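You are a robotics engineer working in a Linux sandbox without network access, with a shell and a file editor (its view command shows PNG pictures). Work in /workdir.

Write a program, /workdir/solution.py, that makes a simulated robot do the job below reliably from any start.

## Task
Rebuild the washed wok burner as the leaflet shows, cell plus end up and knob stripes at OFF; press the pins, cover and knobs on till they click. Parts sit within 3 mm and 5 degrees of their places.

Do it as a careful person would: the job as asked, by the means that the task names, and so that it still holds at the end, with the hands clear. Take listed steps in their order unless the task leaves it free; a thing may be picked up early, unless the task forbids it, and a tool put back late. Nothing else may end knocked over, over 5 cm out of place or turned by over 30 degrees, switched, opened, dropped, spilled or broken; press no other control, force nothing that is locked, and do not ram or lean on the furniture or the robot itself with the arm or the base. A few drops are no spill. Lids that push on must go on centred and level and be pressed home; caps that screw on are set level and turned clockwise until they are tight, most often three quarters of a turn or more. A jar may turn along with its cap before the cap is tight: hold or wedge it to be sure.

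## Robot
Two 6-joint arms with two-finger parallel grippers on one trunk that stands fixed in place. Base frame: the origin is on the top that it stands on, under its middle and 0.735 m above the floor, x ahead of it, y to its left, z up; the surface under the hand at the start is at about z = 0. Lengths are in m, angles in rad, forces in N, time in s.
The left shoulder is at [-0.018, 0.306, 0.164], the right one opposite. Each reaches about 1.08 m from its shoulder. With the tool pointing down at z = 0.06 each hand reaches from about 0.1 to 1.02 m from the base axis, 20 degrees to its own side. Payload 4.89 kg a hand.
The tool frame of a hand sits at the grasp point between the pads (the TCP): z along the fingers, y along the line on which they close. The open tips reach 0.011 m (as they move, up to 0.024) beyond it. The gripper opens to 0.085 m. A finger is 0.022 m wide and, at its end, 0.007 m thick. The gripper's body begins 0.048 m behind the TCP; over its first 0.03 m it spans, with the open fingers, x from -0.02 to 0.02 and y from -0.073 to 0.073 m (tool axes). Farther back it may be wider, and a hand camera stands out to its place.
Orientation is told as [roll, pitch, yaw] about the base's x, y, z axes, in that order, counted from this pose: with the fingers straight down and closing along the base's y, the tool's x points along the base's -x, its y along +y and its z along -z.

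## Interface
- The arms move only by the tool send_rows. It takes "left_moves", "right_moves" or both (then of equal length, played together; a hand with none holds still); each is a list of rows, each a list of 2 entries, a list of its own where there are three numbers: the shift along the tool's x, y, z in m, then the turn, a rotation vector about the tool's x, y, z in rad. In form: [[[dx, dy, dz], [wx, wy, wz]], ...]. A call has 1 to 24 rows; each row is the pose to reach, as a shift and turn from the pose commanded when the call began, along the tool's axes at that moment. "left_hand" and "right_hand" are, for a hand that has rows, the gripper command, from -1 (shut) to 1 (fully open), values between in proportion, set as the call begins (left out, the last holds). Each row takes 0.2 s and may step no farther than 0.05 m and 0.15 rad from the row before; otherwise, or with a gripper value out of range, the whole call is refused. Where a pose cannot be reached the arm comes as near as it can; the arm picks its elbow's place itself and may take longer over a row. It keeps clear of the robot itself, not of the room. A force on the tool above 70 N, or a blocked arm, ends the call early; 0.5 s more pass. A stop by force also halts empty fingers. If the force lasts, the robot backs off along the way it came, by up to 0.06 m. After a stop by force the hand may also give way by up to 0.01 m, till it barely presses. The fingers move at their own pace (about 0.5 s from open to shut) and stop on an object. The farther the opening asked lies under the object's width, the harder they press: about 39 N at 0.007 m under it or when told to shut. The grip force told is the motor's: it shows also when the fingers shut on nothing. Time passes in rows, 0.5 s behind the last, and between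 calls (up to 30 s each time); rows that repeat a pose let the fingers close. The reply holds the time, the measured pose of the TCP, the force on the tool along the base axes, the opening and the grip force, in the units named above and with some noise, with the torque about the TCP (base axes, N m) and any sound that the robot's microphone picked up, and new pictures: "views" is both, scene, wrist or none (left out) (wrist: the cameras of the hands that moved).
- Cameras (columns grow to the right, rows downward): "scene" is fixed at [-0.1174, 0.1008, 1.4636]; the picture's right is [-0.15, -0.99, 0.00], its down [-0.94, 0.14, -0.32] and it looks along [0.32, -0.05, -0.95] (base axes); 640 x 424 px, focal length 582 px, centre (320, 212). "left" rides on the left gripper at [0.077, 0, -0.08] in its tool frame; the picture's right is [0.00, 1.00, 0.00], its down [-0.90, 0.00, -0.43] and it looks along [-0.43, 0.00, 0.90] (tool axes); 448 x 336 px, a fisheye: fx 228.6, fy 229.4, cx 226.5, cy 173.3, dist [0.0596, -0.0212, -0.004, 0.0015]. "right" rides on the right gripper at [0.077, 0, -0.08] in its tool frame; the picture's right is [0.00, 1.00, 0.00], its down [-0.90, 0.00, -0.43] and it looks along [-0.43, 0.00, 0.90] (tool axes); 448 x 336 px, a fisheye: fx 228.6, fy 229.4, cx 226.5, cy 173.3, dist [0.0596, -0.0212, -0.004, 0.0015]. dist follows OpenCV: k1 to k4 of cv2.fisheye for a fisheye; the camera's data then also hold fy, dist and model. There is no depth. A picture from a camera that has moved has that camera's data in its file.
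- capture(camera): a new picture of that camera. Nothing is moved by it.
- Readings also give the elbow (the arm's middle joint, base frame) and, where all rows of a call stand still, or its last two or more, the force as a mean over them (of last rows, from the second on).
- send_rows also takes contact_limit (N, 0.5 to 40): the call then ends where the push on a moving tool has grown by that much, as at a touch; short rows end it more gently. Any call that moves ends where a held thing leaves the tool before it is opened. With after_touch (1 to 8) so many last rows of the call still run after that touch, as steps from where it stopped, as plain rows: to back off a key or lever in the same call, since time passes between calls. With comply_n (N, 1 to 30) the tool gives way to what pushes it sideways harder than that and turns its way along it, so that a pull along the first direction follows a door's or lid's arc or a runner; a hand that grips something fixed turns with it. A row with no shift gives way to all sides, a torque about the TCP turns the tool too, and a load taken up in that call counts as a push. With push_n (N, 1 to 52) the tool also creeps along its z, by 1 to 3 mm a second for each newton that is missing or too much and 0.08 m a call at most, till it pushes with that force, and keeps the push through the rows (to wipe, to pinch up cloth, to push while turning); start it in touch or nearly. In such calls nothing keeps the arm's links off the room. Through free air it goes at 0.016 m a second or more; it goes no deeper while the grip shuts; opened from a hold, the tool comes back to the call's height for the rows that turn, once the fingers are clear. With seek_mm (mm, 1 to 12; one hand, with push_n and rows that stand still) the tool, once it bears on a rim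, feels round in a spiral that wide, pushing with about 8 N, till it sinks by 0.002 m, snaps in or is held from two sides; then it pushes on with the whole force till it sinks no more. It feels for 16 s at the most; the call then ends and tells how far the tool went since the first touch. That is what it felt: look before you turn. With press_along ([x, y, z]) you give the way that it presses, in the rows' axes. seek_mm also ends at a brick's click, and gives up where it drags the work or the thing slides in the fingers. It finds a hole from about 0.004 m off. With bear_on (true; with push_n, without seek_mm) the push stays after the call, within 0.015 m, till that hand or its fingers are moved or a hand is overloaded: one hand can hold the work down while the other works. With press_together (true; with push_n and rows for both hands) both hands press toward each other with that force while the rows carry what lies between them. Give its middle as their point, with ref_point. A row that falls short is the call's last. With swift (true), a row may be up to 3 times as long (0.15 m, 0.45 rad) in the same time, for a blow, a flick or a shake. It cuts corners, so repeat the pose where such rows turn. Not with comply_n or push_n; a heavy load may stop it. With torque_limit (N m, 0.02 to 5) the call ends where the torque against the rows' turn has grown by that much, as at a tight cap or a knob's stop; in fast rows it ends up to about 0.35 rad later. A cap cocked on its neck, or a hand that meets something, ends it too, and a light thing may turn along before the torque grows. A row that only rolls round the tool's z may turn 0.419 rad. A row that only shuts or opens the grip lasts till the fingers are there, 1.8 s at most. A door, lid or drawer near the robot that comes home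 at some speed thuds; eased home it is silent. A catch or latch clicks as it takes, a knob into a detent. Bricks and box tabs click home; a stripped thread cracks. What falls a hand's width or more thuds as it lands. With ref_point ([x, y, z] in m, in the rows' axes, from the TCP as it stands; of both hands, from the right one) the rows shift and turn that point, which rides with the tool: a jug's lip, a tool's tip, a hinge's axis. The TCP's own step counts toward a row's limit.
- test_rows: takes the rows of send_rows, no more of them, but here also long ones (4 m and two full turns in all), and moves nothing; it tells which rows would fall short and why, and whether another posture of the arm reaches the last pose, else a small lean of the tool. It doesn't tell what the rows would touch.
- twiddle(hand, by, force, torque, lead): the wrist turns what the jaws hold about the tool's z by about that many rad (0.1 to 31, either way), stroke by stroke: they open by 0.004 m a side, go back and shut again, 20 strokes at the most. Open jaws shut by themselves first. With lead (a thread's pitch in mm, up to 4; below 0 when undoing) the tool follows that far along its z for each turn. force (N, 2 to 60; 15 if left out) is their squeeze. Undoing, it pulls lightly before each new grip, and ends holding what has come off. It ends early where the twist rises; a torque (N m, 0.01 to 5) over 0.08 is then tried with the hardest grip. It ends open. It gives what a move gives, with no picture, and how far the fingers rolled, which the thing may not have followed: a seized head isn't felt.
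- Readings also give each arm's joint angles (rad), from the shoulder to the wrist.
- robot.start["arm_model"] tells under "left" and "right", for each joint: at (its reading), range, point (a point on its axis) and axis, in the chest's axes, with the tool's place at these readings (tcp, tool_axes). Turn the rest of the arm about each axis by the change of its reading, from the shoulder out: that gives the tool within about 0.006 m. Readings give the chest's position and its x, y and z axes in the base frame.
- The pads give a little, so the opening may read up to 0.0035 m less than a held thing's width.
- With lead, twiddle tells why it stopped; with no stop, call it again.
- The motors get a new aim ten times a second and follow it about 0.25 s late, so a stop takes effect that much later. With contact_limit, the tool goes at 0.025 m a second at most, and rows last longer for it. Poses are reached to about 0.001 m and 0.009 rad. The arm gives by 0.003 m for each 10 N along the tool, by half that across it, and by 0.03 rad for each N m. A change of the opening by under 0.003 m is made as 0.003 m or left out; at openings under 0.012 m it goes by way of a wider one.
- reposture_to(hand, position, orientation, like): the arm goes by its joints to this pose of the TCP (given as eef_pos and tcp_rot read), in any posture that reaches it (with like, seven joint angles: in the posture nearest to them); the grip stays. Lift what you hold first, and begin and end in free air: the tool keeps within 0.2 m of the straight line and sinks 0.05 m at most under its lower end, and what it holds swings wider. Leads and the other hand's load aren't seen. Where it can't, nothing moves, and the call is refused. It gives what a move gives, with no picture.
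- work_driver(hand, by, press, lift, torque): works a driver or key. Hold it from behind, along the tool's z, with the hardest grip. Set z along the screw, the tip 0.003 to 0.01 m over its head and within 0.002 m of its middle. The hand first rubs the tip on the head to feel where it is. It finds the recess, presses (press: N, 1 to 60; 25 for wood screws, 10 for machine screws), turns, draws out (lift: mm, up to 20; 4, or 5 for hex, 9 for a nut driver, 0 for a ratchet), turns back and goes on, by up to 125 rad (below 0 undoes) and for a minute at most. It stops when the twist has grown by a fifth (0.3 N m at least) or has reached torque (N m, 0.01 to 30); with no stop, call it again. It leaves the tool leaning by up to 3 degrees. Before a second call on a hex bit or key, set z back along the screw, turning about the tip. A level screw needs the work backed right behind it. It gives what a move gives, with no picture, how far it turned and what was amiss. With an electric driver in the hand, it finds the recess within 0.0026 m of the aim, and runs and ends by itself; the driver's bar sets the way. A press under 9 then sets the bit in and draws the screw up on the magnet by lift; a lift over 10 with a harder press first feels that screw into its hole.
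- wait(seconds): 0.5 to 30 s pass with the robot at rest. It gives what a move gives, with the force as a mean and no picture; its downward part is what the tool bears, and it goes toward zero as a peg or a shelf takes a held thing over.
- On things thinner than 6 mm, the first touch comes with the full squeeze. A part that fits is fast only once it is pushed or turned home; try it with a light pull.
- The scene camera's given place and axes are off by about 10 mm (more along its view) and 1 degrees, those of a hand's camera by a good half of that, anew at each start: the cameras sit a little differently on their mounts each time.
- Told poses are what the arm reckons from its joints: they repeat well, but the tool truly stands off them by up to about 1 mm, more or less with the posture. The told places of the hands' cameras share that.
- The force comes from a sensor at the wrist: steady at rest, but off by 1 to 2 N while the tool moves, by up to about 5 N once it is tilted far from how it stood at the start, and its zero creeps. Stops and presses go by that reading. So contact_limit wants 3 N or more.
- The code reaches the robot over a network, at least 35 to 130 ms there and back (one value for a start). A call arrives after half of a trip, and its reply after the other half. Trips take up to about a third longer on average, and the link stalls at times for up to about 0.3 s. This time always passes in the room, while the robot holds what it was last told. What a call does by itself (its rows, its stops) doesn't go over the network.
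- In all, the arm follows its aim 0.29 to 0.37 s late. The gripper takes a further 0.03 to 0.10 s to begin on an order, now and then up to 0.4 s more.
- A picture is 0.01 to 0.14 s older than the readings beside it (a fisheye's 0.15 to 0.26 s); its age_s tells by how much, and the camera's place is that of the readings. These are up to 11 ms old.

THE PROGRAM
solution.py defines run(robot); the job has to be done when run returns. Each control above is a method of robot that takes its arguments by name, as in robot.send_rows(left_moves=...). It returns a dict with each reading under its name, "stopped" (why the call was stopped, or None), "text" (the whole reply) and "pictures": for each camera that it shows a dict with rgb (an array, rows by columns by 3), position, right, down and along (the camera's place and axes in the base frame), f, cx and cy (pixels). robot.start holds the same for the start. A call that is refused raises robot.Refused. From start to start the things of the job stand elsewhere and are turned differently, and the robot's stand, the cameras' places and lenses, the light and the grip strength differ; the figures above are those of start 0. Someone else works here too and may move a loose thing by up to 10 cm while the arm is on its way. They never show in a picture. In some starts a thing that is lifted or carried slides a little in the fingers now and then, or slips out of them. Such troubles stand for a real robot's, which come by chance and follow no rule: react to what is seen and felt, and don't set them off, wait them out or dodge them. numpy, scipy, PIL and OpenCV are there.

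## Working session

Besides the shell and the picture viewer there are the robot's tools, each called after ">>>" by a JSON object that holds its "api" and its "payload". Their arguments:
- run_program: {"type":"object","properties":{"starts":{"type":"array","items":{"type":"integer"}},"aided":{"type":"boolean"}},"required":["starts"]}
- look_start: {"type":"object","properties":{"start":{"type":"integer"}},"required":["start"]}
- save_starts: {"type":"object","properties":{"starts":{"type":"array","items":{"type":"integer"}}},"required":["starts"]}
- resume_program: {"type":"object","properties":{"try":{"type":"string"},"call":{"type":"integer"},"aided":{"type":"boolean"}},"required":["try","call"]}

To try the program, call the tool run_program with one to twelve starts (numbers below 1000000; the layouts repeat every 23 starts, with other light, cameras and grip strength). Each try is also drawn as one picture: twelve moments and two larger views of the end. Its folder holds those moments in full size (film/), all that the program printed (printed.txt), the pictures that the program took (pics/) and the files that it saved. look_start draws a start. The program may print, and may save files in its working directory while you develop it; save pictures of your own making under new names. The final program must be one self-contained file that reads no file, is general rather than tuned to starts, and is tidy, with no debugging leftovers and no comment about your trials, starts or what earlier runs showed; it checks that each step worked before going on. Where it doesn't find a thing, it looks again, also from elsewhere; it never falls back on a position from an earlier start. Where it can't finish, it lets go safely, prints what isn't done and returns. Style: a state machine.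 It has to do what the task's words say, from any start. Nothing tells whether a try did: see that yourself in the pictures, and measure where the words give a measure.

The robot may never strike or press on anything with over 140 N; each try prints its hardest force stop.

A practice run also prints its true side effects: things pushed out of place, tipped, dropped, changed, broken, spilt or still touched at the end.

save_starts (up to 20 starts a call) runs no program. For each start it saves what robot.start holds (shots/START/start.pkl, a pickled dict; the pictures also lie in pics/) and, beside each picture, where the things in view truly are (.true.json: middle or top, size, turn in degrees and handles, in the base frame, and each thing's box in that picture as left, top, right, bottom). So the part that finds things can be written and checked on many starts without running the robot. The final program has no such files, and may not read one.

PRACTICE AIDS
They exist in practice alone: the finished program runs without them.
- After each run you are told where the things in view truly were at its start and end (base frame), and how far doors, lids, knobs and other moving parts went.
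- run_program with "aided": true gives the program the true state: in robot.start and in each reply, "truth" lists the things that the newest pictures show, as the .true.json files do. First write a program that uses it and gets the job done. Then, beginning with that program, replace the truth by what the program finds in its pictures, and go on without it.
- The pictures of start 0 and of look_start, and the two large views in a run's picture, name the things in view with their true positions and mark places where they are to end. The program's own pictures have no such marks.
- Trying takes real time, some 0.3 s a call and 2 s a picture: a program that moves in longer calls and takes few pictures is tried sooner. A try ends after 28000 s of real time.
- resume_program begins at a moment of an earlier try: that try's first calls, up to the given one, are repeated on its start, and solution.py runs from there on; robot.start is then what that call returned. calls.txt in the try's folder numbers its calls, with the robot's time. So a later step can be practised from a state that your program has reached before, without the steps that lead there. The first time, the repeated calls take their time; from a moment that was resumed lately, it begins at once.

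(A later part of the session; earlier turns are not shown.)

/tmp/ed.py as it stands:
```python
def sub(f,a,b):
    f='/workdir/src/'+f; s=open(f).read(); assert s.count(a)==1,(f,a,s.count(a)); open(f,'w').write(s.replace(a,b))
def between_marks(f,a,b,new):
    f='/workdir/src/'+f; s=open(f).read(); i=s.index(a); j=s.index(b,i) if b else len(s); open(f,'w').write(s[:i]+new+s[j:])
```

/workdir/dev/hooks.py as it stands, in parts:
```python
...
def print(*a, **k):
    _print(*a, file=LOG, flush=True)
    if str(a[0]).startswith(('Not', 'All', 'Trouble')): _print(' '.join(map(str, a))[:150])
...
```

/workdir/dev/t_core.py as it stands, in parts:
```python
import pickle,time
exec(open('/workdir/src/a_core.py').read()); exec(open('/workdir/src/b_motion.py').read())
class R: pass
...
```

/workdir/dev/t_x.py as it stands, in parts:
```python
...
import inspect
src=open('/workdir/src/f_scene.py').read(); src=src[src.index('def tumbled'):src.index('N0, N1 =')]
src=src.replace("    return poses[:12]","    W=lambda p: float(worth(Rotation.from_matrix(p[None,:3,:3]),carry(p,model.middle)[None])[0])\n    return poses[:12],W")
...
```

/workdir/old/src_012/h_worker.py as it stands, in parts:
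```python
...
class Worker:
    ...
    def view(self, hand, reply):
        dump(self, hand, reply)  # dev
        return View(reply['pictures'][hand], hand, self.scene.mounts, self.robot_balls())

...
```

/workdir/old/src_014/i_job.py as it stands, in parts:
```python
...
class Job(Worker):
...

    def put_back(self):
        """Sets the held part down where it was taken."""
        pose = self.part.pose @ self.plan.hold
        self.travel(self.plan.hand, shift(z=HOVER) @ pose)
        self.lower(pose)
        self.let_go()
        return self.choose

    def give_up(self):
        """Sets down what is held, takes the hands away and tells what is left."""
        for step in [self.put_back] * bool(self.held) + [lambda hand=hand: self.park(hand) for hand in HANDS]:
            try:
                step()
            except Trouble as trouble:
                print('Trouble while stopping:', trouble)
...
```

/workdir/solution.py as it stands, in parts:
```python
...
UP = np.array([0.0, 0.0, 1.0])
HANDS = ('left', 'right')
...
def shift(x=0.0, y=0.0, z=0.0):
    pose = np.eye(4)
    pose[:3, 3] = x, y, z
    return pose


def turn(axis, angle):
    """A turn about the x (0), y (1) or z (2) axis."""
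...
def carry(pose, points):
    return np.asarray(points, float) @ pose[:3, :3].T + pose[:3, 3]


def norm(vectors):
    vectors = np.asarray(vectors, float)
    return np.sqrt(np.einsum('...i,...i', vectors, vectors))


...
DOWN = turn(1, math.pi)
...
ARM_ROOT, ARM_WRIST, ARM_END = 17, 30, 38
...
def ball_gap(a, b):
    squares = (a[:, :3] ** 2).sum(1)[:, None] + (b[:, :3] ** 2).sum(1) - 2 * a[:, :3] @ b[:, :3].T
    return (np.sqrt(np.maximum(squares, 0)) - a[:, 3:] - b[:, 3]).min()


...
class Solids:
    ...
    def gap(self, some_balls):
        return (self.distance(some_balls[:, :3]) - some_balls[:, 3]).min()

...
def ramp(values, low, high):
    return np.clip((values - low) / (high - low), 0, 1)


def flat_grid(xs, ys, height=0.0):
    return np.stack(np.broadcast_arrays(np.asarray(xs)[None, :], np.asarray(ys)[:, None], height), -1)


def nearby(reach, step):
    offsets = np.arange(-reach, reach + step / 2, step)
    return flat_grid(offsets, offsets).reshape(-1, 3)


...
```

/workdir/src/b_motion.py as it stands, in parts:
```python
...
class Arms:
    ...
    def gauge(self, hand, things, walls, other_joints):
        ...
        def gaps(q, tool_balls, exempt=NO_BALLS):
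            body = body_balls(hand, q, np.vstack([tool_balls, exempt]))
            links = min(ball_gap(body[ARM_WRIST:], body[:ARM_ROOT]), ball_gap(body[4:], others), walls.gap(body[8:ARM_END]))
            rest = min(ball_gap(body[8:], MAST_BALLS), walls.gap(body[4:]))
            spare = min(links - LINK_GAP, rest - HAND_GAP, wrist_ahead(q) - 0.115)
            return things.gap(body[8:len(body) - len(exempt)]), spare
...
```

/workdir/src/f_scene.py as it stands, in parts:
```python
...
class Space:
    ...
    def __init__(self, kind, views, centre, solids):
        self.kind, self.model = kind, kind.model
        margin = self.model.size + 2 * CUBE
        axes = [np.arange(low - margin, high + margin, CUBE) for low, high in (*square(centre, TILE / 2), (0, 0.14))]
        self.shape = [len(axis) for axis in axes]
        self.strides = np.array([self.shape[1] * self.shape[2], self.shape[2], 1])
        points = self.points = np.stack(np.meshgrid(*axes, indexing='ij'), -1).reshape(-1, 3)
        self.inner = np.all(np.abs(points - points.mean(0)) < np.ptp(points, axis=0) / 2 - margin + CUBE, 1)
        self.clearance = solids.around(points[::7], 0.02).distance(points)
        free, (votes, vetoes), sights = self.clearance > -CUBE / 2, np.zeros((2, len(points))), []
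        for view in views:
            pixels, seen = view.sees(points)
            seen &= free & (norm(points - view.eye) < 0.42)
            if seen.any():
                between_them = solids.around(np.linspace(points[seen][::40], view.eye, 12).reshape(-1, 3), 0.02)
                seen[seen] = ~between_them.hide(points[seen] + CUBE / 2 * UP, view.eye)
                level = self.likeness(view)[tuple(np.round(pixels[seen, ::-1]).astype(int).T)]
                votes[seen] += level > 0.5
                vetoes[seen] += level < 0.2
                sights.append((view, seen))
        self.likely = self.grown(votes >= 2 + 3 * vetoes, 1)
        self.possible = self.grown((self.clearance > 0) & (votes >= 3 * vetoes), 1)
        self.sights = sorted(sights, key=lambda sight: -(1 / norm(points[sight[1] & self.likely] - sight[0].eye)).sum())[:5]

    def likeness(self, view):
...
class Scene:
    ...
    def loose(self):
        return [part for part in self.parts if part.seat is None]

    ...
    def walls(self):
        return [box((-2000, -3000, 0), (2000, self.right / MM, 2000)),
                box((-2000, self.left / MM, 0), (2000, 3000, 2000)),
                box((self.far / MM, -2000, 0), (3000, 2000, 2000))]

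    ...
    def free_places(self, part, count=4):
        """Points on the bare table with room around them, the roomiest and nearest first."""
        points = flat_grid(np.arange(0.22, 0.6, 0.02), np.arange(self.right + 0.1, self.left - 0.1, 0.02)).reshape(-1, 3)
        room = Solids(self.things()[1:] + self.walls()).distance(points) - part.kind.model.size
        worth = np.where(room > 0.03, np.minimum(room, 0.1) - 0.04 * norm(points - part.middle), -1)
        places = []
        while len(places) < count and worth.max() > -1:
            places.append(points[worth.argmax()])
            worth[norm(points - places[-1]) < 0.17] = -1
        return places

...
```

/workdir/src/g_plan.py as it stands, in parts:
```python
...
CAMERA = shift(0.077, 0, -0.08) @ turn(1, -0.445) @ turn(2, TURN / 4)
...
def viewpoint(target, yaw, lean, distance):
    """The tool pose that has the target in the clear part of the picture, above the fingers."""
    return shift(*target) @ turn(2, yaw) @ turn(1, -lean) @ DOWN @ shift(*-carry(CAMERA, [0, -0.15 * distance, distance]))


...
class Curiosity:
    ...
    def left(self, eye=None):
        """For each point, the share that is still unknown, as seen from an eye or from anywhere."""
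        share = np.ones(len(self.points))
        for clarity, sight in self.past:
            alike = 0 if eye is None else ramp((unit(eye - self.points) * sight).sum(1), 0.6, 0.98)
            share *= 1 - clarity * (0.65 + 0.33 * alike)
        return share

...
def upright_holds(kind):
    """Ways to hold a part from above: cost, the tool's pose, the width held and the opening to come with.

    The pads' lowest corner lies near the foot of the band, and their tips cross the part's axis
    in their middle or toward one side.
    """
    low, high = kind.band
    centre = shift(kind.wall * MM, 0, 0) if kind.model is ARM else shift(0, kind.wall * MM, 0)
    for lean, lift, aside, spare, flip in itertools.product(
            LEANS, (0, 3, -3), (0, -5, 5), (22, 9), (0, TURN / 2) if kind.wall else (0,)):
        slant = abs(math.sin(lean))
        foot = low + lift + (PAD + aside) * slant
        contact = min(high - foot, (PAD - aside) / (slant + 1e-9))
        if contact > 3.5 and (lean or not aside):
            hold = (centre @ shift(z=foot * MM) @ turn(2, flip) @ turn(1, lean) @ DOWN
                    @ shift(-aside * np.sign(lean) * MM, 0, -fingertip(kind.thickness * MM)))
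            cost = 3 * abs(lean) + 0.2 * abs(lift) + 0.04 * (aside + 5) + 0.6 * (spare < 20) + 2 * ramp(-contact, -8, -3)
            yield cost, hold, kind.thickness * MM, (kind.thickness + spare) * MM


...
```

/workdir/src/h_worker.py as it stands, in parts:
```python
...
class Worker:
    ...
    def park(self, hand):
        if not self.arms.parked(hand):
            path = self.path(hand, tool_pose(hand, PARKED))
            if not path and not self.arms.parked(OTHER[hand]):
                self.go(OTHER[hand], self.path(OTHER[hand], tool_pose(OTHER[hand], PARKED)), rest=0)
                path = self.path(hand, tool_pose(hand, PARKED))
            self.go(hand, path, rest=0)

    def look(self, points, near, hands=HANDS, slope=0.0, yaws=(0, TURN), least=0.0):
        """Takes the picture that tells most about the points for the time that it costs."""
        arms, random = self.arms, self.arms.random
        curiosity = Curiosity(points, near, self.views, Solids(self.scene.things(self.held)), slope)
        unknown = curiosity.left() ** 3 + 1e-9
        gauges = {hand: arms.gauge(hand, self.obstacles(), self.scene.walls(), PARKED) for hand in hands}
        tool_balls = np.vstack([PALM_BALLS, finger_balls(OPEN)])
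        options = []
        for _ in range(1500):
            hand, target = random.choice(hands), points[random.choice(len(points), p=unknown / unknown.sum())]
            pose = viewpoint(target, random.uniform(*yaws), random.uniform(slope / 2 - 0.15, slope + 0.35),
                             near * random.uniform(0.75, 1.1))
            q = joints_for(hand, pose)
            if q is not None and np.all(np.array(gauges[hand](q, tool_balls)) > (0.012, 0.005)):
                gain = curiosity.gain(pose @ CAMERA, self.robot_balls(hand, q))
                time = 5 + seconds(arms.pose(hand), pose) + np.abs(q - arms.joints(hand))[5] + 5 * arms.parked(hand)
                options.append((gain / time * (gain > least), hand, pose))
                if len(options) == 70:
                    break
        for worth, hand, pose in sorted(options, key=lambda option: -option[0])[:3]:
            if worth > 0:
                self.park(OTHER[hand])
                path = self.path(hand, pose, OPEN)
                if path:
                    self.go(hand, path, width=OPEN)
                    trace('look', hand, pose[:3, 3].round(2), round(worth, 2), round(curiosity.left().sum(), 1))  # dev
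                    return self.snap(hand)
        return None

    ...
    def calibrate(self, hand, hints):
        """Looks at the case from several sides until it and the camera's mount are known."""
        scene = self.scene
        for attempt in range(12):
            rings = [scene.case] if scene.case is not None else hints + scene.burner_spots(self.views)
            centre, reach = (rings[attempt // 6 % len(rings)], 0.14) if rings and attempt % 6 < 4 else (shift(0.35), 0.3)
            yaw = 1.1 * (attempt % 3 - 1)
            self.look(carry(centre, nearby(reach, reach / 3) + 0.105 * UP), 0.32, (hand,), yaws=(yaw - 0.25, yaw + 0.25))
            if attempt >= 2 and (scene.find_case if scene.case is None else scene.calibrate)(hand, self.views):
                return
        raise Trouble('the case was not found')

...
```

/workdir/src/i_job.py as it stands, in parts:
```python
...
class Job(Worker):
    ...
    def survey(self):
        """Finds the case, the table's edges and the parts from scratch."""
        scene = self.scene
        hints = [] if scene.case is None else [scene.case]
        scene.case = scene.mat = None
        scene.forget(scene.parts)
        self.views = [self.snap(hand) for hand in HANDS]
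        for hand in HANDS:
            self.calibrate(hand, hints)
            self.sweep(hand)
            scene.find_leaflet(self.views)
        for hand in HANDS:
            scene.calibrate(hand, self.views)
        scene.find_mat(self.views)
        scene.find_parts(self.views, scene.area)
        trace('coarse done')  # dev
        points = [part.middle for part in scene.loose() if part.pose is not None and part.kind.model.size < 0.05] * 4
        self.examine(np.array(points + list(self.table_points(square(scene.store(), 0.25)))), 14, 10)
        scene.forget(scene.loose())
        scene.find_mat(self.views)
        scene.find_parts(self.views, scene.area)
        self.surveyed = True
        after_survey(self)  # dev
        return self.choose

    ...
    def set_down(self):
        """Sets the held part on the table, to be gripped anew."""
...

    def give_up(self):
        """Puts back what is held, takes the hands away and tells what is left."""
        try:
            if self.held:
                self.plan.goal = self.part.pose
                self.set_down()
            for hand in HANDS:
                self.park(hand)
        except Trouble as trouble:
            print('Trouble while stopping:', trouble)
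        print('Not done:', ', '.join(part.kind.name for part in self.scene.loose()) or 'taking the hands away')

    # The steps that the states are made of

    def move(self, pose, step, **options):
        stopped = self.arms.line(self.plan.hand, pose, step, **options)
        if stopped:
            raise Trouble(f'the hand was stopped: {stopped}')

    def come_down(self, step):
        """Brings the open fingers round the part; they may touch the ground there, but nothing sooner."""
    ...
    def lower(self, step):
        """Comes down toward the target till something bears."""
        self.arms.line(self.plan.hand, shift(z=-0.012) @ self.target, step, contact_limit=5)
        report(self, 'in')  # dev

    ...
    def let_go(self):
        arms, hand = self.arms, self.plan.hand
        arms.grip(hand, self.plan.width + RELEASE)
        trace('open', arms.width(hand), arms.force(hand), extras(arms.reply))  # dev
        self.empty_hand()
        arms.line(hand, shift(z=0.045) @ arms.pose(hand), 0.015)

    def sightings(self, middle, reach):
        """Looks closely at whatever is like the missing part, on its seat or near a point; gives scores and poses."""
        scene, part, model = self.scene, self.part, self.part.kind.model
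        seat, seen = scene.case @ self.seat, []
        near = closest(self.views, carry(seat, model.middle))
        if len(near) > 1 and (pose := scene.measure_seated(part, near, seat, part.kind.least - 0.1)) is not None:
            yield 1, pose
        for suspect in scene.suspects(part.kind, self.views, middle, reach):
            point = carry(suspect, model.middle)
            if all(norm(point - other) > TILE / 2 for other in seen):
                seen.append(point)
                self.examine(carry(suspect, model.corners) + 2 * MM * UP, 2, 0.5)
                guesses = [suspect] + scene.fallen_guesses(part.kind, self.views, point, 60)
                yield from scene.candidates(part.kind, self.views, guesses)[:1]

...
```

```bash
cd /workdir; python3 - <<'EOF'
exec(open('/workdir/dev/ed.py').read())
sub('b_motion.py','''            links = min(ball_gap(body[ARM_WRIST:], body[:ARM_ROOT]), ball_gap(body[4:], others), walls.gap(body[8:ARM_END]))
''','''            links = min(ball_gap(body[ARM_WRIST:], body[:ARM_ROOT]), ball_gap(body[4:], others),
                        walls.gap(body[8:ARM_END]))
''')
sub('f_scene.py','''        self.sights = sorted(sights, key=lambda sight: -(1 / norm(points[sight[1] & self.likely] - sight[0].eye)).sum())[:5]
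''','''        worths = [(1 / norm(points[seen & self.likely] - view.eye)).sum() for view, seen in sights]
        self.sights = [sights[index] for index in np.argsort(worths)[::-1][:5]]
''')
sub('f_scene.py','''        points = flat_grid(np.arange(0.22, 0.6, 0.02), np.arange(self.right + 0.1, self.left - 0.1, 0.02)).reshape(-1, 3)
''','''        xs, ys = np.arange(0.22, 0.6, 0.02), np.arange(self.right + 0.1, self.left - 0.1, 0.02)
        points = flat_grid(xs, ys).reshape(-1, 3)
''')
sub('g_plan.py','''    return shift(*target) @ turn(2, yaw) @ turn(1, -lean) @ DOWN @ shift(*-carry(CAMERA, [0, -0.15 * distance, distance]))
''','''    focus = carry(CAMERA, [0, -0.15 * distance, distance])
    return shift(*target) @ turn(2, yaw) @ turn(1, -lean) @ DOWN @ shift(*-focus)
''')
sub('g_plan.py','''            cost = 3 * abs(lean) + 0.2 * abs(lift) + 0.04 * (aside + 5) + 0.6 * (spare < 20) + 2 * ramp(-contact, -8, -3)
''','''            cost = (3 * abs(lean) + 0.2 * abs(lift) + 0.04 * (aside + 5) + 0.6 * (spare < 20)
                    + 2 * ramp(-contact, -8, -3))
''')
sub('h_worker.py','''            centre, reach = (rings[attempt // 6 % len(rings)], 0.14) if rings and attempt % 6 < 4 else (shift(0.35), 0.3)
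            yaw = 1.1 * (attempt % 3 - 1)
            self.look(carry(centre, nearby(reach, reach / 3) + 0.105 * UP), 0.32, (hand,), yaws=(yaw - 0.25, yaw + 0.25))
''','''            if rings and attempt % 6 < 4:
                points = carry(rings[attempt // 6 % len(rings)], nearby(0.14, 0.14 / 3))
            else:
                points = nearby(0.3, 0.1) + [0.35, 0, 0]
            yaw = 1.1 * (attempt % 3 - 1)
            self.look(points + 0.105 * UP, 0.32, (hand,), yaws=(yaw - 0.25, yaw + 0.25))
''')
between_marks('i_job.py','    def give_up(self):','    # The steps that the states are made of','''    def give_up(self):
        """Puts down what is held, takes the hands away and tells what is left."""
        for step in (self.put_back, self.put_straight_down, self.withdraw):
            try:
                step()
            except Trouble as trouble:
                print('Trouble while stopping:', trouble)
        print('Not done:', ', '.join(part.kind.name for part in self.scene.loose()) or 'taking the hands away')

''')
sub('i_job.py','''        for hand in HANDS:
            self.park(hand)
        print('All parts are in place.')
''','''        self.withdraw()
        print('All parts are in place.')
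''')
sub('i_job.py','''    def sightings(self, middle, reach):
''','''    def put_back(self):
        if self.held:
            self.plan.goal = self.part.pose
            self.set_down()

    def put_straight_down(self):
        if self.held:
            pose = self.arms.pose(self.plan.hand)
            self.target = shift(z=0.03 - pose[2, 3]) @ pose
            self.lower(0.004)
            self.let_go()

    def sightings(self, middle, reach):
''')
sub('h_worker.py','''    def look(self, points, near''','''    def withdraw(self):
        for hand in HANDS:
            self.park(hand)

    def look(self, points, near''')
EOF
cat dev/ed.py; grep -n "def give_up" -A 16 src/i_job.py; python3 dev/build.py --final; awk 'length>120{print FILENAME":"FNR": "length": "$0}' solution.py; python3 dev/build.py
```

```text
def sub(f,a,b):
    f='/workdir/src/'+f; s=open(f).read(); assert s.count(a)==1,(f,a,s.count(a)); open(f,'w').write(s.replace(a,b))
def between_marks(f,a,b,new):
    f='/workdir/src/'+f; s=open(f).read(); i=s.index(a); j=s.index(b,i) if b else len(s); open(f,'w').write(s[:i]+new+s[j:])
261:    def give_up(self):
262-        """Puts down what is held, takes the hands away and tells what is left."""
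263-        for step in (self.put_back, self.put_straight_down, self.withdraw):
264-            try:
265-                step()
266-            except Trouble as trouble:
267-                print('Trouble while stopping:', trouble)
268-        print('Not done:', ', '.join(part.kind.name for part in self.scene.loose()) or 'taking the hands away')
269-
270-    # The steps that the states are made of
271-
272-    def move(self, pose, step, **options):
273-        stopped = self.arms.line(self.plan.hand, pose, step, **options)
274-        if stopped:
275-            raise Trouble(f'the hand was stopped: {stopped}')
276-
277-    def come_down(self, step):
2334 lines
2416 lines
```

>>> {"api": "run_program", "payload": {"starts": [152,153,154,155,156,157,158,159,160,161,162,163]}}

```text
start 152: the program ran to its end; ended at 680 s after 378 calls; force stops 0; side effects: none; picture: runs/020_start152/film.png
truly, at the start (base frame, m): wok burner case middle [0.344, 0.17, 0.05], turned -86.0 degrees; blue drip pan middle [0.412, 0.484, 0.01], turned -88.0 degrees; burner head middle [0.23, 0.423, 0.022], turned -92.0 degrees; brass flame ring middle [0.169, 0.611, 0.008], turned -126.0 degrees; brass centre burner middle [0.349, -0.145, 0.019], turned -92.0 degrees; red cell middle [0.337, -0.205, 0.039], turned 128.0 degrees; wok support arm middle [0.439, -0.048, 0.04], turned -2.0 degrees; wok support arm middle [0.437, -0.096, 0.04], turned -2.0 degrees; wok support arm middle [0.435, -0.144, 0.04], turned -2.0 degrees; wok support arm middle [0.434, -0.192, 0.04], turned -2.0 degrees; wok support arm middle [0.432, -0.24, 0.04], turned -2.0 degrees; chrome bezel middle [0.264, -0.037, 0.02], turned -92.0 degrees; chrome bezel middle [0.261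, -0.109, 0.02], turned -92.0 degrees; cell cover middle [0.406, -0.366, 0.011], turned 109.0 degrees; white spark pin middle [0.502, -0.062, 0.03], turned -99.0 degrees; black gas knob middle [0.27, -0.184, 0.02], turned 52.0 degrees
truly, at the end (base frame, m): wok burner case middle [0.344, 0.17, 0.05], turned -86.0 degrees; blue drip pan middle [0.379, 0.172, 0.08], turned -145.0 degrees; burner head middle [0.378, 0.173, 0.092], turned -116.0 degrees; brass flame ring middle [0.379, 0.172, 0.1], turned 106.0 degrees; brass centre burner middle [0.379, 0.172, 0.117], turned -58.0 degrees; wok support arm middle [0.474, 0.179, 0.102], turned 4.0 degrees; wok support arm middle [0.414, 0.084, 0.102], turned -68.0 degrees; wok support arm middle [0.402, 0.265, 0.102], turned 75.0 degrees; wok support arm middle [0.298, 0.222, 0.102], turned 147.0 degrees; wok support arm middle [0.306, 0.111, 0.102], turned -140.0 degrees; chrome bezel middle [0.223, 0.146, 0.075], turned -118.0 degrees; chrome bezel middle [0.229, 0.069, 0.075], turned -84.0 degrees; cell cover middle [0.22, 0.259, 0.086], turned 155.0 degrees; white spark pin middle [0.356, 0.229, 0.093], turned -75.0 degrees; black gas knob middle [0.223, 0.146, 0.091], turned -86.0 degrees; copper flame sensor middle [0.364, 0.113, 0.093], turned 89.0 degrees
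All parts are in place.

start 153: the program ran to its end; ended at 3053 s after 1029 calls; force stops 0; side effects: none; picture: runs/020_start153/film.png
truly, at the start (base frame, m): wok burner case middle [0.34, -0.145, 0.05], turned -91.0 degrees; blue drip pan middle [0.38, 0.173, 0.01], turned -100.0 degrees; burner head middle [0.134, 0.112, 0.022], turned -140.0 degrees; brass flame ring middle [0.177, 0.295, 0.008], turned 89.0 degrees; brass centre burner middle [0.302, -0.452, 0.019], turned 84.0 degrees; red cell middle [0.316, -0.521, 0.039], turned -93.0 degrees; wok support arm middle [0.411, -0.375, 0.04], turned -3.0 degrees; wok support arm middle [0.408, -0.423, 0.04], turned -3.0 degrees; wok support arm middle [0.405, -0.471, 0.04], turned -3.0 degrees; wok support arm middle [0.402, -0.519, 0.04], turned -3.0 degrees; wok support arm middle [0.399, -0.567, 0.04], turned -3.0 degrees; chrome bezel middle [0.235, -0.361, 0.02], turned -93.0 degrees; chrome bezel middle [0.231, -0.433, 0.02], turned -93.0 degrees; cell cover middle [0.63, -0.32, 0.011], turned -110.0 degrees; white spark pin middle [0.15, -0.548, 0.022], turned 37.0 degrees; black gas knob middle [0.227, -0.501, 0.02], turned -58.0 degrees
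truly, at the end (base frame, m): wok burner case middle [0.34, -0.145, 0.05], turned -91.0 degrees; blue drip pan middle [0.376, -0.146, 0.08], turned -133.0 degrees; burner head middle [0.376, -0.146, 0.092], turned 168.0 degrees; brass flame ring middle [0.375, -0.146, 0.1], turned -40.0 degrees; brass centre burner middle [0.376, -0.146, 0.117], turned 144.0 degrees; wok support arm middle [0.406, -0.057, 0.102], turned 71.0 degrees; wok support arm middle [0.3, -0.088, 0.102], turned 143.0 degrees; wok support arm middle [0.402, -0.236, 0.102], turned -73.0 degrees; wok support arm middle [0.297, -0.2, 0.102], turned -145.0 degrees; wok support arm middle [0.469, -0.148, 0.102], turned -1.0 degrees; chrome bezel middle [0.216, -0.234, 0.075], turned -92.0 degrees; chrome bezel middle [0.218, -0.157, 0.075], turned -119.0 degrees; cell cover middle [0.225, -0.045, 0.086], turned -56.0 degrees; white spark pin middle [0.357, -0.087, 0.093], turned 152.0 degrees; black gas knob middle [0.137, -0.458, 0.012], turned -20.0 degrees; copper flame sensor middle [0.355, -0.204, 0.093], turned -20.0 degrees
Trouble with the flame ring: it is no longer where it was
Trouble with the support arm: the right arm was stopped on its way: stopped in row 4 (right hand): the held thing left the tool; the commanded pose is
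Trouble with the support arm: the hand was stopped: stopped in row 5 (right hand): the held thing left the tool; the commanded pose is now the measure
Trouble with the cell: the hand was stopped: stopped in row 5 (right hand): the held thing left the tool; the commanded pose is now the measured one
Trouble with the cell: the right arm was stopped on its way: stopped in row 24 (right hand): the held thing left the tool; the commanded pose is now t
Trouble with the knob: it is no longer where it was
Trouble with the knob: there is no way to grip it
Trouble with the knob: it was not found
Trouble with the knob: it was not found
Trouble with the knob: there is no way to grip it
Trouble with the knob: it was not found
Not done: knob, knob

start 154: the program ran to its end; ended at 982 s after 479 calls; force stops 0; side effects: none; picture: runs/020_start154/film.png
truly, at the start (base frame, m): wok burner case middle [0.351, 0.171, 0.05], turned -89.0 degrees; blue drip pan middle [0.428, 0.45, 0.01], turned -90.0 degrees; burner head middle [0.215, 0.39, 0.022], turned -69.0 degrees; brass flame ring middle [0.231, 0.559, 0.008], turned -35.0 degrees; brass centre burner middle [0.231, -0.085, 0.019], turned 97.0 degrees; red cell middle [0.247, -0.212, 0.039], turned -94.0 degrees; wok support arm middle [0.344, -0.068, 0.04], turned -4.0 degrees; wok support arm middle [0.34, -0.116, 0.04], turned -4.0 degrees; wok support arm middle [0.337, -0.164, 0.04], turned -4.0 degrees; wok support arm middle [0.333, -0.212, 0.04], turned -4.0 degrees; wok support arm middle [0.329, -0.26, 0.04], turned -4.0 degrees; chrome bezel middle [0.169, -0.051, 0.02], turned -94.0 degrees; chrome bezel middle [0.163, -0.123, 0.02], turned -94.0 degrees; cell cover middle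 [0.43, -0.051, 0.015], turned -149.0 degrees; white spark pin middle [0.483, -0.299, 0.022], turned 20.0 degrees; black gas knob middle [0.158, -0.19, 0.02], turned -59.0 degrees
truly, at the end (base frame, m): wok burner case middle [0.351, 0.171, 0.05], turned -89.0 degrees; blue drip pan middle [0.386, 0.169, 0.08], turned -146.0 degrees; burner head middle [0.386, 0.172, 0.092], turned -97.0 degrees; brass flame ring middle [0.386, 0.171, 0.1], turned -96.0 degrees; brass centre burner middle [0.386, 0.172, 0.117], turned 143.0 degrees; wok support arm middle [0.414, 0.262, 0.102], turned 73.0 degrees; wok support arm middle [0.481, 0.173, 0.102], turned 1.0 degrees; wok support arm middle [0.417, 0.083, 0.102], turned -72.0 degrees; wok support arm middle [0.309, 0.226, 0.102], turned 145.0 degrees; wok support arm middle [0.31, 0.115, 0.102], turned -143.0 degrees; chrome bezel middle [0.23, 0.078, 0.075], turned -42.0 degrees; chrome bezel middle [0.229, 0.154, 0.075], turned -17.0 degrees; cell cover middle [0.233, 0.267, 0.086], turned -109.0 degrees; white spark pin middle [0.366, 0.23, 0.093], turned 65.0 degrees; black gas knob middle [0.229, 0.154, 0.091], turned -88.0 degrees; copper flame sensor middle [0.368, 0.113, 0.093], turned 47.0 degrees
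Trouble with the cell: it is no longer where it was
All parts are in place.

start 155: the program ran to its end; ended at 855 s after 421 calls; force stops 0; side effects: none; picture: runs/020_start155/film.png
truly, at the start (base frame, m): wok burner case middle [0.351, 0.101, 0.05], turned -91.0 degrees; blue drip pan middle [0.399, 0.386, 0.01], turned -95.0 degrees; burner head middle [0.106, 0.223, 0.022], turned -80.0 degrees; brass flame ring middle [0.179, 0.513, 0.008], turned 178.0 degrees; brass centre burner middle [0.302, -0.167, 0.019], turned 11.0 degrees; red cell middle [0.329, -0.241, 0.039], turned -90.0 degrees; wok support arm middle [0.414, -0.09, 0.04], turned 0.0 degrees; wok support arm middle [0.415, -0.138, 0.04], turned 0.0 degrees; wok support arm middle [0.415, -0.186, 0.04], turned 0.0 degrees; wok support arm middle [0.415, -0.234, 0.04], turned 0.0 degrees; wok support arm middle [0.415, -0.282, 0.04], turned 0.0 degrees; chrome bezel middle [0.238, -0.086, 0.02], turned -90.0 degrees; chrome bezel middle [0.239, -0.158, 0.02], turned -90.0 degrees; cell cover middle [0.593, -0.291, 0.011], turned -180.0 degrees; white spark pin middle [0.368, -0.347, 0.022], turned 149.0 degrees; black gas knob middle [0.187, -0.218, 0.017], turned -15.0 degrees
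truly, at the end (base frame, m): wok burner case middle [0.351, 0.101, 0.05], turned -91.0 degrees; blue drip pan middle [0.386, 0.102, 0.08], turned -140.0 degrees; burner head middle [0.386, 0.101, 0.092], turned -70.0 degrees; brass flame ring middle [0.386, 0.102, 0.1], turned 70.0 degrees; brass centre burner middle [0.386, 0.101, 0.117], turned 41.0 degrees; red cell middle [0.234, 0.2, 0.059], turned -50.0 degrees; wok support arm middle [0.48, 0.1, 0.102], turned 0.0 degrees; wok support arm middle [0.31, 0.046, 0.102], turned -145.0 degrees; wok support arm middle [0.311, 0.157, 0.102], turned 144.0 degrees; wok support arm middle [0.415, 0.012, 0.102], turned -73.0 degrees; wok support arm middle [0.416, 0.191, 0.102], turned 71.0 degrees; chrome bezel middle [0.228, 0.088, 0.075], turned -44.0 degrees; chrome bezel middle [0.228, 0.01, 0.075], turned -75.0 degrees; cell cover middle [0.235, 0.2, 0.086], turned -147.0 degrees; white spark pin middle [0.367, 0.16, 0.093], turned -152.0 degrees; black gas knob middle [0.228, 0.01, 0.091], turned -91.0 degrees
All parts are in place.

start 156: the program ran to its end; ended at 760 s after 401 calls; force stops 0; side effects: none; picture: runs/020_start156/film.png
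truly, at the start (base frame, m): wok burner case middle [0.305, 0.063, 0.05], turned -84.0 degrees; blue drip pan middle [0.428, 0.35, 0.01], turned -90.0 degrees; burner head middle [0.163, 0.296, 0.022], turned 9.0 degrees; brass flame ring middle [0.233, 0.501, 0.008], turned -156.0 degrees; brass centre burner middle [0.328, -0.245, 0.019], turned -90.0 degrees; red cell middle [0.328, -0.295, 0.039], turned -90.0 degrees; wok support arm middle [0.414, -0.144, 0.04], turned 0.0 degrees; wok support arm middle [0.414, -0.192, 0.04], turned 0.0 degrees; wok support arm middle [0.414, -0.24, 0.04], turned 0.0 degrees; wok support arm middle [0.414, -0.288, 0.04], turned 0.0 degrees; wok support arm middle [0.414, -0.336, 0.04], turned 0.0 degrees; chrome bezel middle [0.238, -0.14, 0.02], turned -90.0 degrees; chrome bezel middle [0.238, -0.212, 0.02], turned -90.0 degrees; cell cover middle [0.065, -0.262, 0.011], turned -24.0 degrees; white spark pin middle [0.25, -0.35, 0.03], turned 6.0 degrees; black gas knob middle [0.238, -0.28, 0.02], turned -55.0 degrees
truly, at the end (base frame, m): wok burner case middle [0.305, 0.063, 0.05], turned -84.0 degrees; blue drip pan middle [0.34, 0.066, 0.08], turned -101.0 degrees; burner head middle [0.339, 0.067, 0.092], turned -4.0 degrees; brass flame ring middle [0.34, 0.067, 0.1], turned 160.0 degrees; brass centre burner middle [0.34, 0.066, 0.117], turned -67.0 degrees; wok support arm middle [0.433, 0.076, 0.102], turned 7.0 degrees; wok support arm middle [0.258, 0.113, 0.102], turned 150.0 degrees; wok support arm middle [0.379, -0.019, 0.102], turned -66.0 degrees; wok support arm middle [0.27, 0.003, 0.102], turned -137.0 degrees; wok support arm middle [0.359, 0.158, 0.102], turned 79.0 degrees; chrome bezel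 middle [0.185, 0.033, 0.075], turned -54.0 degrees; chrome bezel middle [0.194, -0.042, 0.075], turned -54.0 degrees; cell cover middle [0.178, 0.147, 0.086], turned -111.0 degrees; white spark pin middle [0.314, 0.123, 0.093], turned 69.0 degrees; black gas knob middle [0.194, -0.042, 0.091], turned -83.0 degrees; copper flame sensor middle [0.327, 0.006, 0.093], turned -149.0 degrees
Trouble with the flame ring: it is no longer where it was
All parts are in place.

start 157: the program ran to its end; ended at 706 s after 389 calls; force stops 0; side effects: none; picture: runs/020_start157/film.png
truly, at the start (base frame, m): wok burner case middle [0.338, 0.062, 0.05], turned -95.0 degrees; blue drip pan middle [0.411, 0.343, 0.01], turned -92.0 degrees; burner head middle [0.21, 0.329, 0.022], turned -114.0 degrees; brass flame ring middle [0.306, 0.536, 0.008], turned -7.0 degrees; brass centre burner middle [0.33, -0.222, 0.019], turned -17.0 degrees; red cell middle [0.328, -0.295, 0.039], turned -90.0 degrees; wok support arm middle [0.414, -0.144, 0.04], turned 0.0 degrees; wok support arm middle [0.414, -0.192, 0.04], turned 0.0 degrees; wok support arm middle [0.414, -0.24, 0.04], turned 0.0 degrees; wok support arm middle [0.414, -0.288, 0.04], turned 0.0 degrees; wok support arm middle [0.414, -0.336, 0.04], turned 0.0 degrees; chrome bezel middle [0.238, -0.14, 0.02], turned -90.0 degrees; chrome bezel middle [0.238, -0.212, 0.02], turned -90.0 degrees; cell cover middle [0.534, -0.183, 0.011], turned 68.0 degrees; white spark pin middle [0.16, -0.241, 0.022], turned 8.0 degrees; black gas knob middle [0.238, -0.28, 0.02], turned -55.0 degrees
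truly, at the end (base frame, m): wok burner case middle [0.338, 0.062, 0.05], turned -95.0 degrees; blue drip pan middle [0.373, 0.059, 0.08], turned -105.0 degrees; burner head middle [0.373, 0.059, 0.092], turned -134.0 degrees; brass flame ring middle [0.372, 0.059, 0.1], turned -61.0 degrees; brass centre burner middle [0.373, 0.059, 0.117], turned 13.0 degrees; wok support arm middle [0.41, 0.145, 0.102], turned 67.0 degrees; wok support arm middle [0.394, -0.034, 0.102], turned -77.0 degrees; wok support arm middle [0.302, 0.121, 0.102], turned 139.0 degrees; wok support arm middle [0.292, 0.011, 0.102], turned -149.0 degrees; wok support arm middle [0.467, 0.05, 0.102], turned -6.0 degrees; chrome bezel middle [0.215, 0.059, 0.075], turned -127.0 degrees; chrome bezel middle [0.209, -0.018, 0.075], turned -80.0 degrees; cell cover middle [0.231, 0.17, 0.086], turned 78.0 degrees; white spark pin middle [0.359, 0.119, 0.093], turned 34.0 degrees; black gas knob middle [0.215, 0.058, 0.091], turned -95.0 degrees; copper flame sensor middle [0.349, 0.002, 0.093], turned -64.0 degrees
All parts are in place.

start 158: the program ran to its end; ended at 794 s after 403 calls; force stops 0; side effects: none; picture: runs/020_start158/film.png
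truly, at the start (base frame, m): wok burner case middle [0.346, -0.136, 0.05], turned -87.0 degrees; blue drip pan middle [0.424, 0.163, 0.01], turned -90.0 degrees; burner head middle [0.242, 0.085, 0.022], turned -89.0 degrees; brass flame ring middle [0.084, 0.14, 0.008], turned -106.0 degrees; brass centre burner middle [0.351, -0.447, 0.019], turned -90.0 degrees; red cell middle [0.351, -0.497, 0.039], turned -90.0 degrees; wok support arm middle [0.437, -0.346, 0.04], turned 0.0 degrees; wok support arm middle [0.437, -0.394, 0.04], turned 0.0 degrees; wok support arm middle [0.437, -0.442, 0.04], turned 0.0 degrees; wok support arm middle [0.437, -0.49, 0.04], turned 0.0 degrees; wok support arm middle [0.437, -0.538, 0.04], turned 0.0 degrees; chrome bezel middle [0.261, -0.342, 0.02], turned -90.0 degrees; chrome bezel middle [0.261, -0.414, 0.02], turned -90.0 degrees; cell cover middle [0.401, -0.585, 0.017], turned 18.0 degrees; white spark pin middle [0.215, -0.548, 0.022], turned 178.0 degrees; black gas knob middle [0.261, -0.482, 0.02], turned -55.0 degrees
truly, at the end (base frame, m): wok burner case middle [0.346, -0.136, 0.05], turned -87.0 degrees; blue drip pan middle [0.382, -0.134, 0.08], turned -117.0 degrees; burner head middle [0.382, -0.134, 0.092], turned -118.0 degrees; brass flame ring middle [0.382, -0.134, 0.1], turned -166.0 degrees; brass centre burner middle [0.382, -0.135, 0.117], turned -40.0 degrees; wok support arm middle [0.476, -0.129, 0.102], turned 4.0 degrees; wok support arm middle [0.416, -0.222, 0.102], turned -68.0 degrees; wok support arm middle [0.405, -0.043, 0.102], turned 76.0 degrees; wok support arm middle [0.308, -0.194, 0.102], turned -140.0 degrees; wok support arm middle [0.302, -0.083, 0.102], turned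 147.0 degrees; chrome bezel middle [0.231, -0.235, 0.075], turned -147.0 degrees; chrome bezel middle [0.225, -0.159, 0.075], turned -101.0 degrees; cell cover middle [0.224, -0.045, 0.086], turned 122.0 degrees; white spark pin middle [0.359, -0.076, 0.093], turned -58.0 degrees; black gas knob middle [0.23, -0.235, 0.091], turned -87.0 degrees; copper flame sensor middle [0.366, -0.193, 0.093], turned -57.0 degrees
Trouble with the support arm: the right arm was stopped on its way: stopped in row 5 (right hand): the held thing left the tool; the commanded pose is
All parts are in place.

start 159: the program ran to its end; ended at 705 s after 385 calls; force stops 0; side effects: none; picture: runs/020_start159/film.png
truly, at the start (base frame, m): wok burner case middle [0.327, -0.142, 0.05], turned -94.0 degrees; blue drip pan middle [0.385, 0.148, 0.01], turned -86.0 degrees; burner head middle [0.169, 0.134, 0.022], turned -100.0 degrees; brass flame ring middle [0.26, 0.356, 0.008], turned 136.0 degrees; brass centre burner middle [0.328, -0.445, 0.019], turned -90.0 degrees; red cell middle [0.328, -0.495, 0.039], turned -90.0 degrees; wok support arm middle [0.414, -0.344, 0.04], turned 0.0 degrees; wok support arm middle [0.414, -0.392, 0.04], turned 0.0 degrees; wok support arm middle [0.414, -0.44, 0.04], turned 0.0 degrees; wok support arm middle [0.414, -0.488, 0.04], turned 0.0 degrees; wok support arm middle [0.414, -0.536, 0.04], turned 0.0 degrees; chrome bezel middle [0.238, -0.34, 0.02], turned -90.0 degrees; chrome bezel middle [0.238, -0.412, 0.02], turned -90.0 degrees; cell cover middle [0.448, -0.591, 0.015], turned 170.0 degrees; white spark pin middle [0.395, -0.621, 0.022], turned -155.0 degrees; black gas knob middle [0.238, -0.48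, 0.02], turned -55.0 degrees
truly, at the end (base frame, m): wok burner case middle [0.327, -0.142, 0.05], turned -94.0 degrees; blue drip pan middle [0.362, -0.145, 0.08], turned -108.0 degrees; burner head middle [0.362, -0.144, 0.092], turned -147.0 degrees; brass flame ring middle [0.362, -0.145, 0.1], turned 133.0 degrees; brass centre burner middle [0.363, -0.145, 0.117], turned -33.0 degrees; wok support arm middle [0.457, -0.151, 0.102], turned -3.0 degrees; wok support arm middle [0.396, -0.056, 0.102], turned 68.0 degrees; wok support arm middle [0.282, -0.195, 0.102], turned -147.0 degrees; wok support arm middle [0.289, -0.084, 0.102], turned 141.0 degrees; wok support arm middle [0.385, -0.237, 0.102], turned -75.0 degrees; chrome bezel middle [0.204, -0.15, 0.075], turned -48.0 degrees; chrome bezel middle [0.2, -0.227, 0.075], turned -92.0 degrees; cell cover middle [0.216, -0.037, 0.086], turned -85.0 degrees; white spark pin middle [0.347, -0.085, 0.093], turned -84.0 degrees; black gas knob middle [0.204, -0.15, 0.091], turned -94.0 degrees; copper flame sensor middle [0.339, -0.202, 0.093], turned -66.0 degrees
All parts are in place.

start 160: the program ran to its end; ended at 952 s after 444 calls; force stops 0; side effects: none; picture: runs/020_start160/film.png
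truly, at the start (base frame, m): wok burner case middle [0.307, -0.118, 0.05], turned -90.0 degrees; blue drip pan middle [0.419, 0.142, 0.01], turned 178.0 degrees; burner head middle [0.215, 0.086, 0.022], turned -87.0 degrees; brass flame ring middle [0.111, 0.22, 0.008], turned -6.0 degrees; brass centre burner middle [0.328, -0.445, 0.019], turned -90.0 degrees; red cell middle [0.328, -0.495, 0.039], turned -90.0 degrees; wok support arm middle [0.414, -0.344, 0.04], turned 0.0 degrees; wok support arm middle [0.414, -0.392, 0.04], turned 0.0 degrees; wok support arm middle [0.414, -0.44, 0.04], turned 0.0 degrees; wok support arm middle [0.414, -0.488, 0.04], turned 0.0 degrees; wok support arm middle [0.414, -0.536, 0.04], turned 0.0 degrees; chrome bezel middle [0.238, -0.34, 0.02], turned -90.0 degrees; chrome bezel middle [0.238, -0.412, 0.02], turned -90.0 degrees; cell cover middle [0.379, -0.644, 0.011], turned -123.0 degrees; white spark pin middle [0.45, -0.313, 0.019], turned -78.0 degrees; black gas knob middle [0.254, -0.479, 0.02], turned -39.0 degrees
truly, at the end (base frame, m): wok burner case middle [0.307, -0.118, 0.05], turned -90.0 degrees; blue drip pan middle [0.342, -0.118, 0.08], turned 151.0 degrees; burner head middle [0.342, -0.117, 0.092], turned -117.0 degrees; brass flame ring middle [0.342, -0.117, 0.1], turned -33.0 degrees; brass centre burner middle [0.342, -0.118, 0.117], turned -74.0 degrees; wok support arm middle [0.264, -0.062, 0.102], turned 144.0 degrees; wok support arm middle [0.371, -0.028, 0.102], turned 72.0 degrees; wok support arm middle [0.437, -0.118, 0.102], turned 0.0 degrees; wok support arm middle [0.371, -0.207, 0.102], turned -72.0 degrees; wok support arm middle [0.266, -0.174, 0.102], turned -143.0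 degrees; chrome bezel middle [0.185, -0.134, 0.075], turned -95.0 degrees; chrome bezel middle [0.186, -0.211, 0.075], turned -89.0 degrees; cell cover middle [0.189, -0.021, 0.086], turned -17.0 degrees; white spark pin middle [0.322, -0.059, 0.093], turned -47.0 degrees; black gas knob middle [0.185, -0.211, 0.091], turned -90.0 degrees; copper flame sensor middle [0.323, -0.176, 0.093], turned -73.0 degrees
Trouble with the support arm: the hand was stopped: stopped in row 5 (right hand): the held thing left the tool; the commanded pose is now the measure
All parts are in place.

start 161: the program ran to its end; ended at 723 s after 380 calls; force stops 0; side effects: none; picture: runs/020_start161/film.png
truly, at the start (base frame, m): wok burner case middle [0.292, 0.069, 0.05], turned -95.0 degrees; blue drip pan middle [0.42, 0.346, 0.01], turned -92.0 degrees; burner head middle [0.196, 0.298, 0.022], turned -72.0 degrees; brass flame ring middle [0.227, 0.469, 0.008], turned -112.0 degrees; brass centre burner middle [0.238, -0.278, 0.019], turned -62.0 degrees; red cell middle [0.328, -0.295, 0.039], turned -90.0 degrees; wok support arm middle [0.414, -0.144, 0.04], turned 0.0 degrees; wok support arm middle [0.414, -0.192, 0.04], turned 0.0 degrees; wok support arm middle [0.414, -0.24, 0.04], turned 0.0 degrees; wok support arm middle [0.414, -0.288, 0.04], turned 0.0 degrees; wok support arm middle [0.414, -0.336, 0.04], turned 0.0 degrees; chrome bezel middle [0.238, -0.14, 0.02], turned -90.0 degrees; chrome bezel middle [0.238, -0.212, 0.02], turned -90.0 degrees; cell cover middle [0.628, -0.156, 0.011], turned -20.0 degrees; white spark pin middle [0.186, -0.42, 0.022], turned -110.0 degrees; black gas knob middle [0.104, -0.144, 0.012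], turned -15.0 degrees
truly, at the end (base frame, m): wok burner case middle [0.292, 0.069, 0.05], turned -95.0 degrees; blue drip pan middle [0.328, 0.067, 0.08], turned -149.0 degrees; burner head middle [0.327, 0.066, 0.092], turned -92.0 degrees; brass flame ring middle [0.327, 0.066, 0.1], turned -144.0 degrees; brass centre burner middle [0.327, 0.066, 0.117], turned -22.0 degrees; wok support arm middle [0.348, -0.025, 0.102], turned -76.0 degrees; wok support arm middle [0.256, 0.127, 0.102], turned 139.0 degrees; wok support arm middle [0.246, 0.017, 0.102], turned -149.0 degrees; wok support arm middle [0.362, 0.153, 0.102], turned 67.0 degrees; wok support arm middle [0.421, 0.058, 0.102], turned -5.0 degrees; chrome bezel middle [0.169, 0.063, 0.075], turned -21.0 degrees; chrome bezel middle [0.163, -0.014, 0.075], turned -67.0 degrees; cell cover middle [0.183, 0.176, 0.086], turned -24.0 degrees; white spark pin middle [0.312, 0.126, 0.093], turned -39.0 degrees; black gas knob middle [0.163, -0.013, 0.091], turned -95.0 degrees; copper flame sensor middle [0.303, 0.009, 0.093], turned -82.0 degrees
All parts are in place.

start 162: the program ran to its end; ended at 771 s after 401 calls; force stops 0; side effects: none; picture: runs/020_start162/film.png
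truly, at the start (base frame, m): wok burner case middle [0.304, 0.161, 0.05], turned -93.0 degrees; blue drip pan middle [0.428, 0.45, 0.01], turned -90.0 degrees; burner head middle [0.221, 0.39, 0.022], turned 22.0 degrees; brass flame ring middle [0.171, 0.562, 0.008], turned -143.0 degrees; brass centre burner middle [0.349, -0.062, 0.019], turned -116.0 degrees; red cell middle [0.364, -0.193, 0.039], turned -91.0 degrees; wok support arm middle [0.453, -0.043, 0.04], turned -1.0 degrees; wok support arm middle [0.452, -0.091, 0.04], turned -1.0 degrees; wok support arm middle [0.451, -0.139, 0.04], turned -1.0 degrees; wok support arm middle [0.45, -0.187, 0.04], turned -1.0 degrees; wok support arm middle [0.449, -0.235, 0.04], turned -1.0 degrees; chrome bezel middle [0.277, -0.036, 0.02], turned -91.0 degrees; chrome bezel middle [0.276, -0.108, 0.02], turned -91.0 degrees; cell cover middle [0.401, -0.346, 0.011], turned -71.0 degrees; white spark pin middle [0.53, -0.054, 0.022], turned -50.0 degrees; black gas knob middle [0.227, -0.18, 0.018], turned -65.0 degrees
truly, at the end (base frame, m): wok burner case middle [0.304, 0.161, 0.05], turned -93.0 degrees; blue drip pan middle [0.339, 0.159, 0.08], turned -153.0 degrees; burner head middle [0.338, 0.16, 0.092], turned 7.0 degrees; brass flame ring middle [0.339, 0.16, 0.1], turned 106.0 degrees; brass centre burner middle [0.339, 0.16, 0.117], turned -67.0 degrees; wok support arm middle [0.433, 0.156, 0.102], turned -3.0 degrees; wok support arm middle [0.372, 0.248, 0.102], turned 69.0 degrees; wok support arm middle [0.265, 0.22, 0.102], turned 141.0 degrees; wok support arm middle [0.364, 0.068, 0.102], turned -74.0 degrees; wok support arm middle [0.261, 0.108, 0.102], turned -147.0 degrees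; chrome bezel middle [0.181, 0.152, 0.075], turned -47.0 degrees; chrome bezel middle [0.178, 0.076, 0.075], turned -92.0 degrees; cell cover middle [0.192, 0.265, 0.086], turned 15.0 degrees; white spark pin middle [0.323, 0.219, 0.093], turned -63.0 degrees; black gas knob middle [0.178, 0.075, 0.091], turned -93.0 degrees; copper flame sensor middle [0.317, 0.102, 0.093], turned 151.0 degrees
Trouble with the centre burner: the hand was stopped: stopped in row 5 (left hand): the held thing left the tool; the commanded pose is now the measur
All parts are in place.

start 163: the program ran to its end; ended at 808 s after 424 calls; force stops 0; side effects: none; picture: runs/020_start163/film.png
truly, at the start (base frame, m): wok burner case middle [0.308, -0.13, 0.05], turned -96.0 degrees; blue drip pan middle [0.415, 0.175, 0.01], turned -96.0 degrees; burner head middle [0.186, 0.143, 0.022], turned -81.0 degrees; brass flame ring middle [0.186, 0.3, 0.008], turned -24.0 degrees; brass centre burner middle [0.31, -0.363, 0.019], turned -112.0 degrees; red cell middle [0.328, -0.495, 0.039], turned -90.0 degrees; wok support arm middle [0.414, -0.344, 0.04], turned 0.0 degrees; wok support arm middle [0.414, -0.392, 0.04], turned 0.0 degrees; wok support arm middle [0.414, -0.44, 0.04], turned 0.0 degrees; wok support arm middle [0.414, -0.488, 0.04], turned 0.0 degrees; wok support arm middle [0.414, -0.536, 0.04], turned 0.0 degrees; chrome bezel middle [0.238, -0.34, 0.02], turned -90.0 degrees; chrome bezel middle [0.238, -0.412, 0.02], turned -90.0 degrees; cell cover middle [0.595, -0.555, 0.011], turned -85.0 degrees; white spark pin middle [0.298, -0.538, 0.03], turned -152.0 degrees; black gas knob middle [0.238, -0.48, 0.02], turned -55.0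 degrees
truly, at the end (base frame, m): wok burner case middle [0.308, -0.13, 0.05], turned -96.0 degrees; blue drip pan middle [0.343, -0.134, 0.08], turned -120.0 degrees; burner head middle [0.343, -0.134, 0.092], turned -115.0 degrees; brass flame ring middle [0.343, -0.134, 0.1], turned -59.0 degrees; brass centre burner middle [0.343, -0.134, 0.117], turned -98.0 degrees; wok support arm middle [0.383, -0.047, 0.102], turned 66.0 degrees; wok support arm middle [0.274, -0.071, 0.102], turned 137.0 degrees; wok support arm middle [0.362, -0.226, 0.102], turned -79.0 degrees; wok support arm middle [0.262, -0.181, 0.102], turned -150.0 degrees; wok support arm middle [0.437, -0.144, 0.102], turned -7.0 degrees; chrome bezel middle [0.185, -0.132, 0.075], turned -95.0 degrees; chrome bezel middle [0.178, -0.208, 0.075], turned -94.0 degrees; cell cover middle [0.202, -0.02, 0.086], turned -2.0 degrees; black gas knob middle [0.185, -0.132, 0.091], turned -96.0 degrees; black gas knob middle [0.177, -0.208, 0.091], turned -97.0 degrees
Trouble with the centre burner: the hand was stopped: stopped in row 5 (right hand): the held thing left the tool; the commanded pose is now the measu
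Trouble with the knob: it is no longer where it was
All parts are in place.
```

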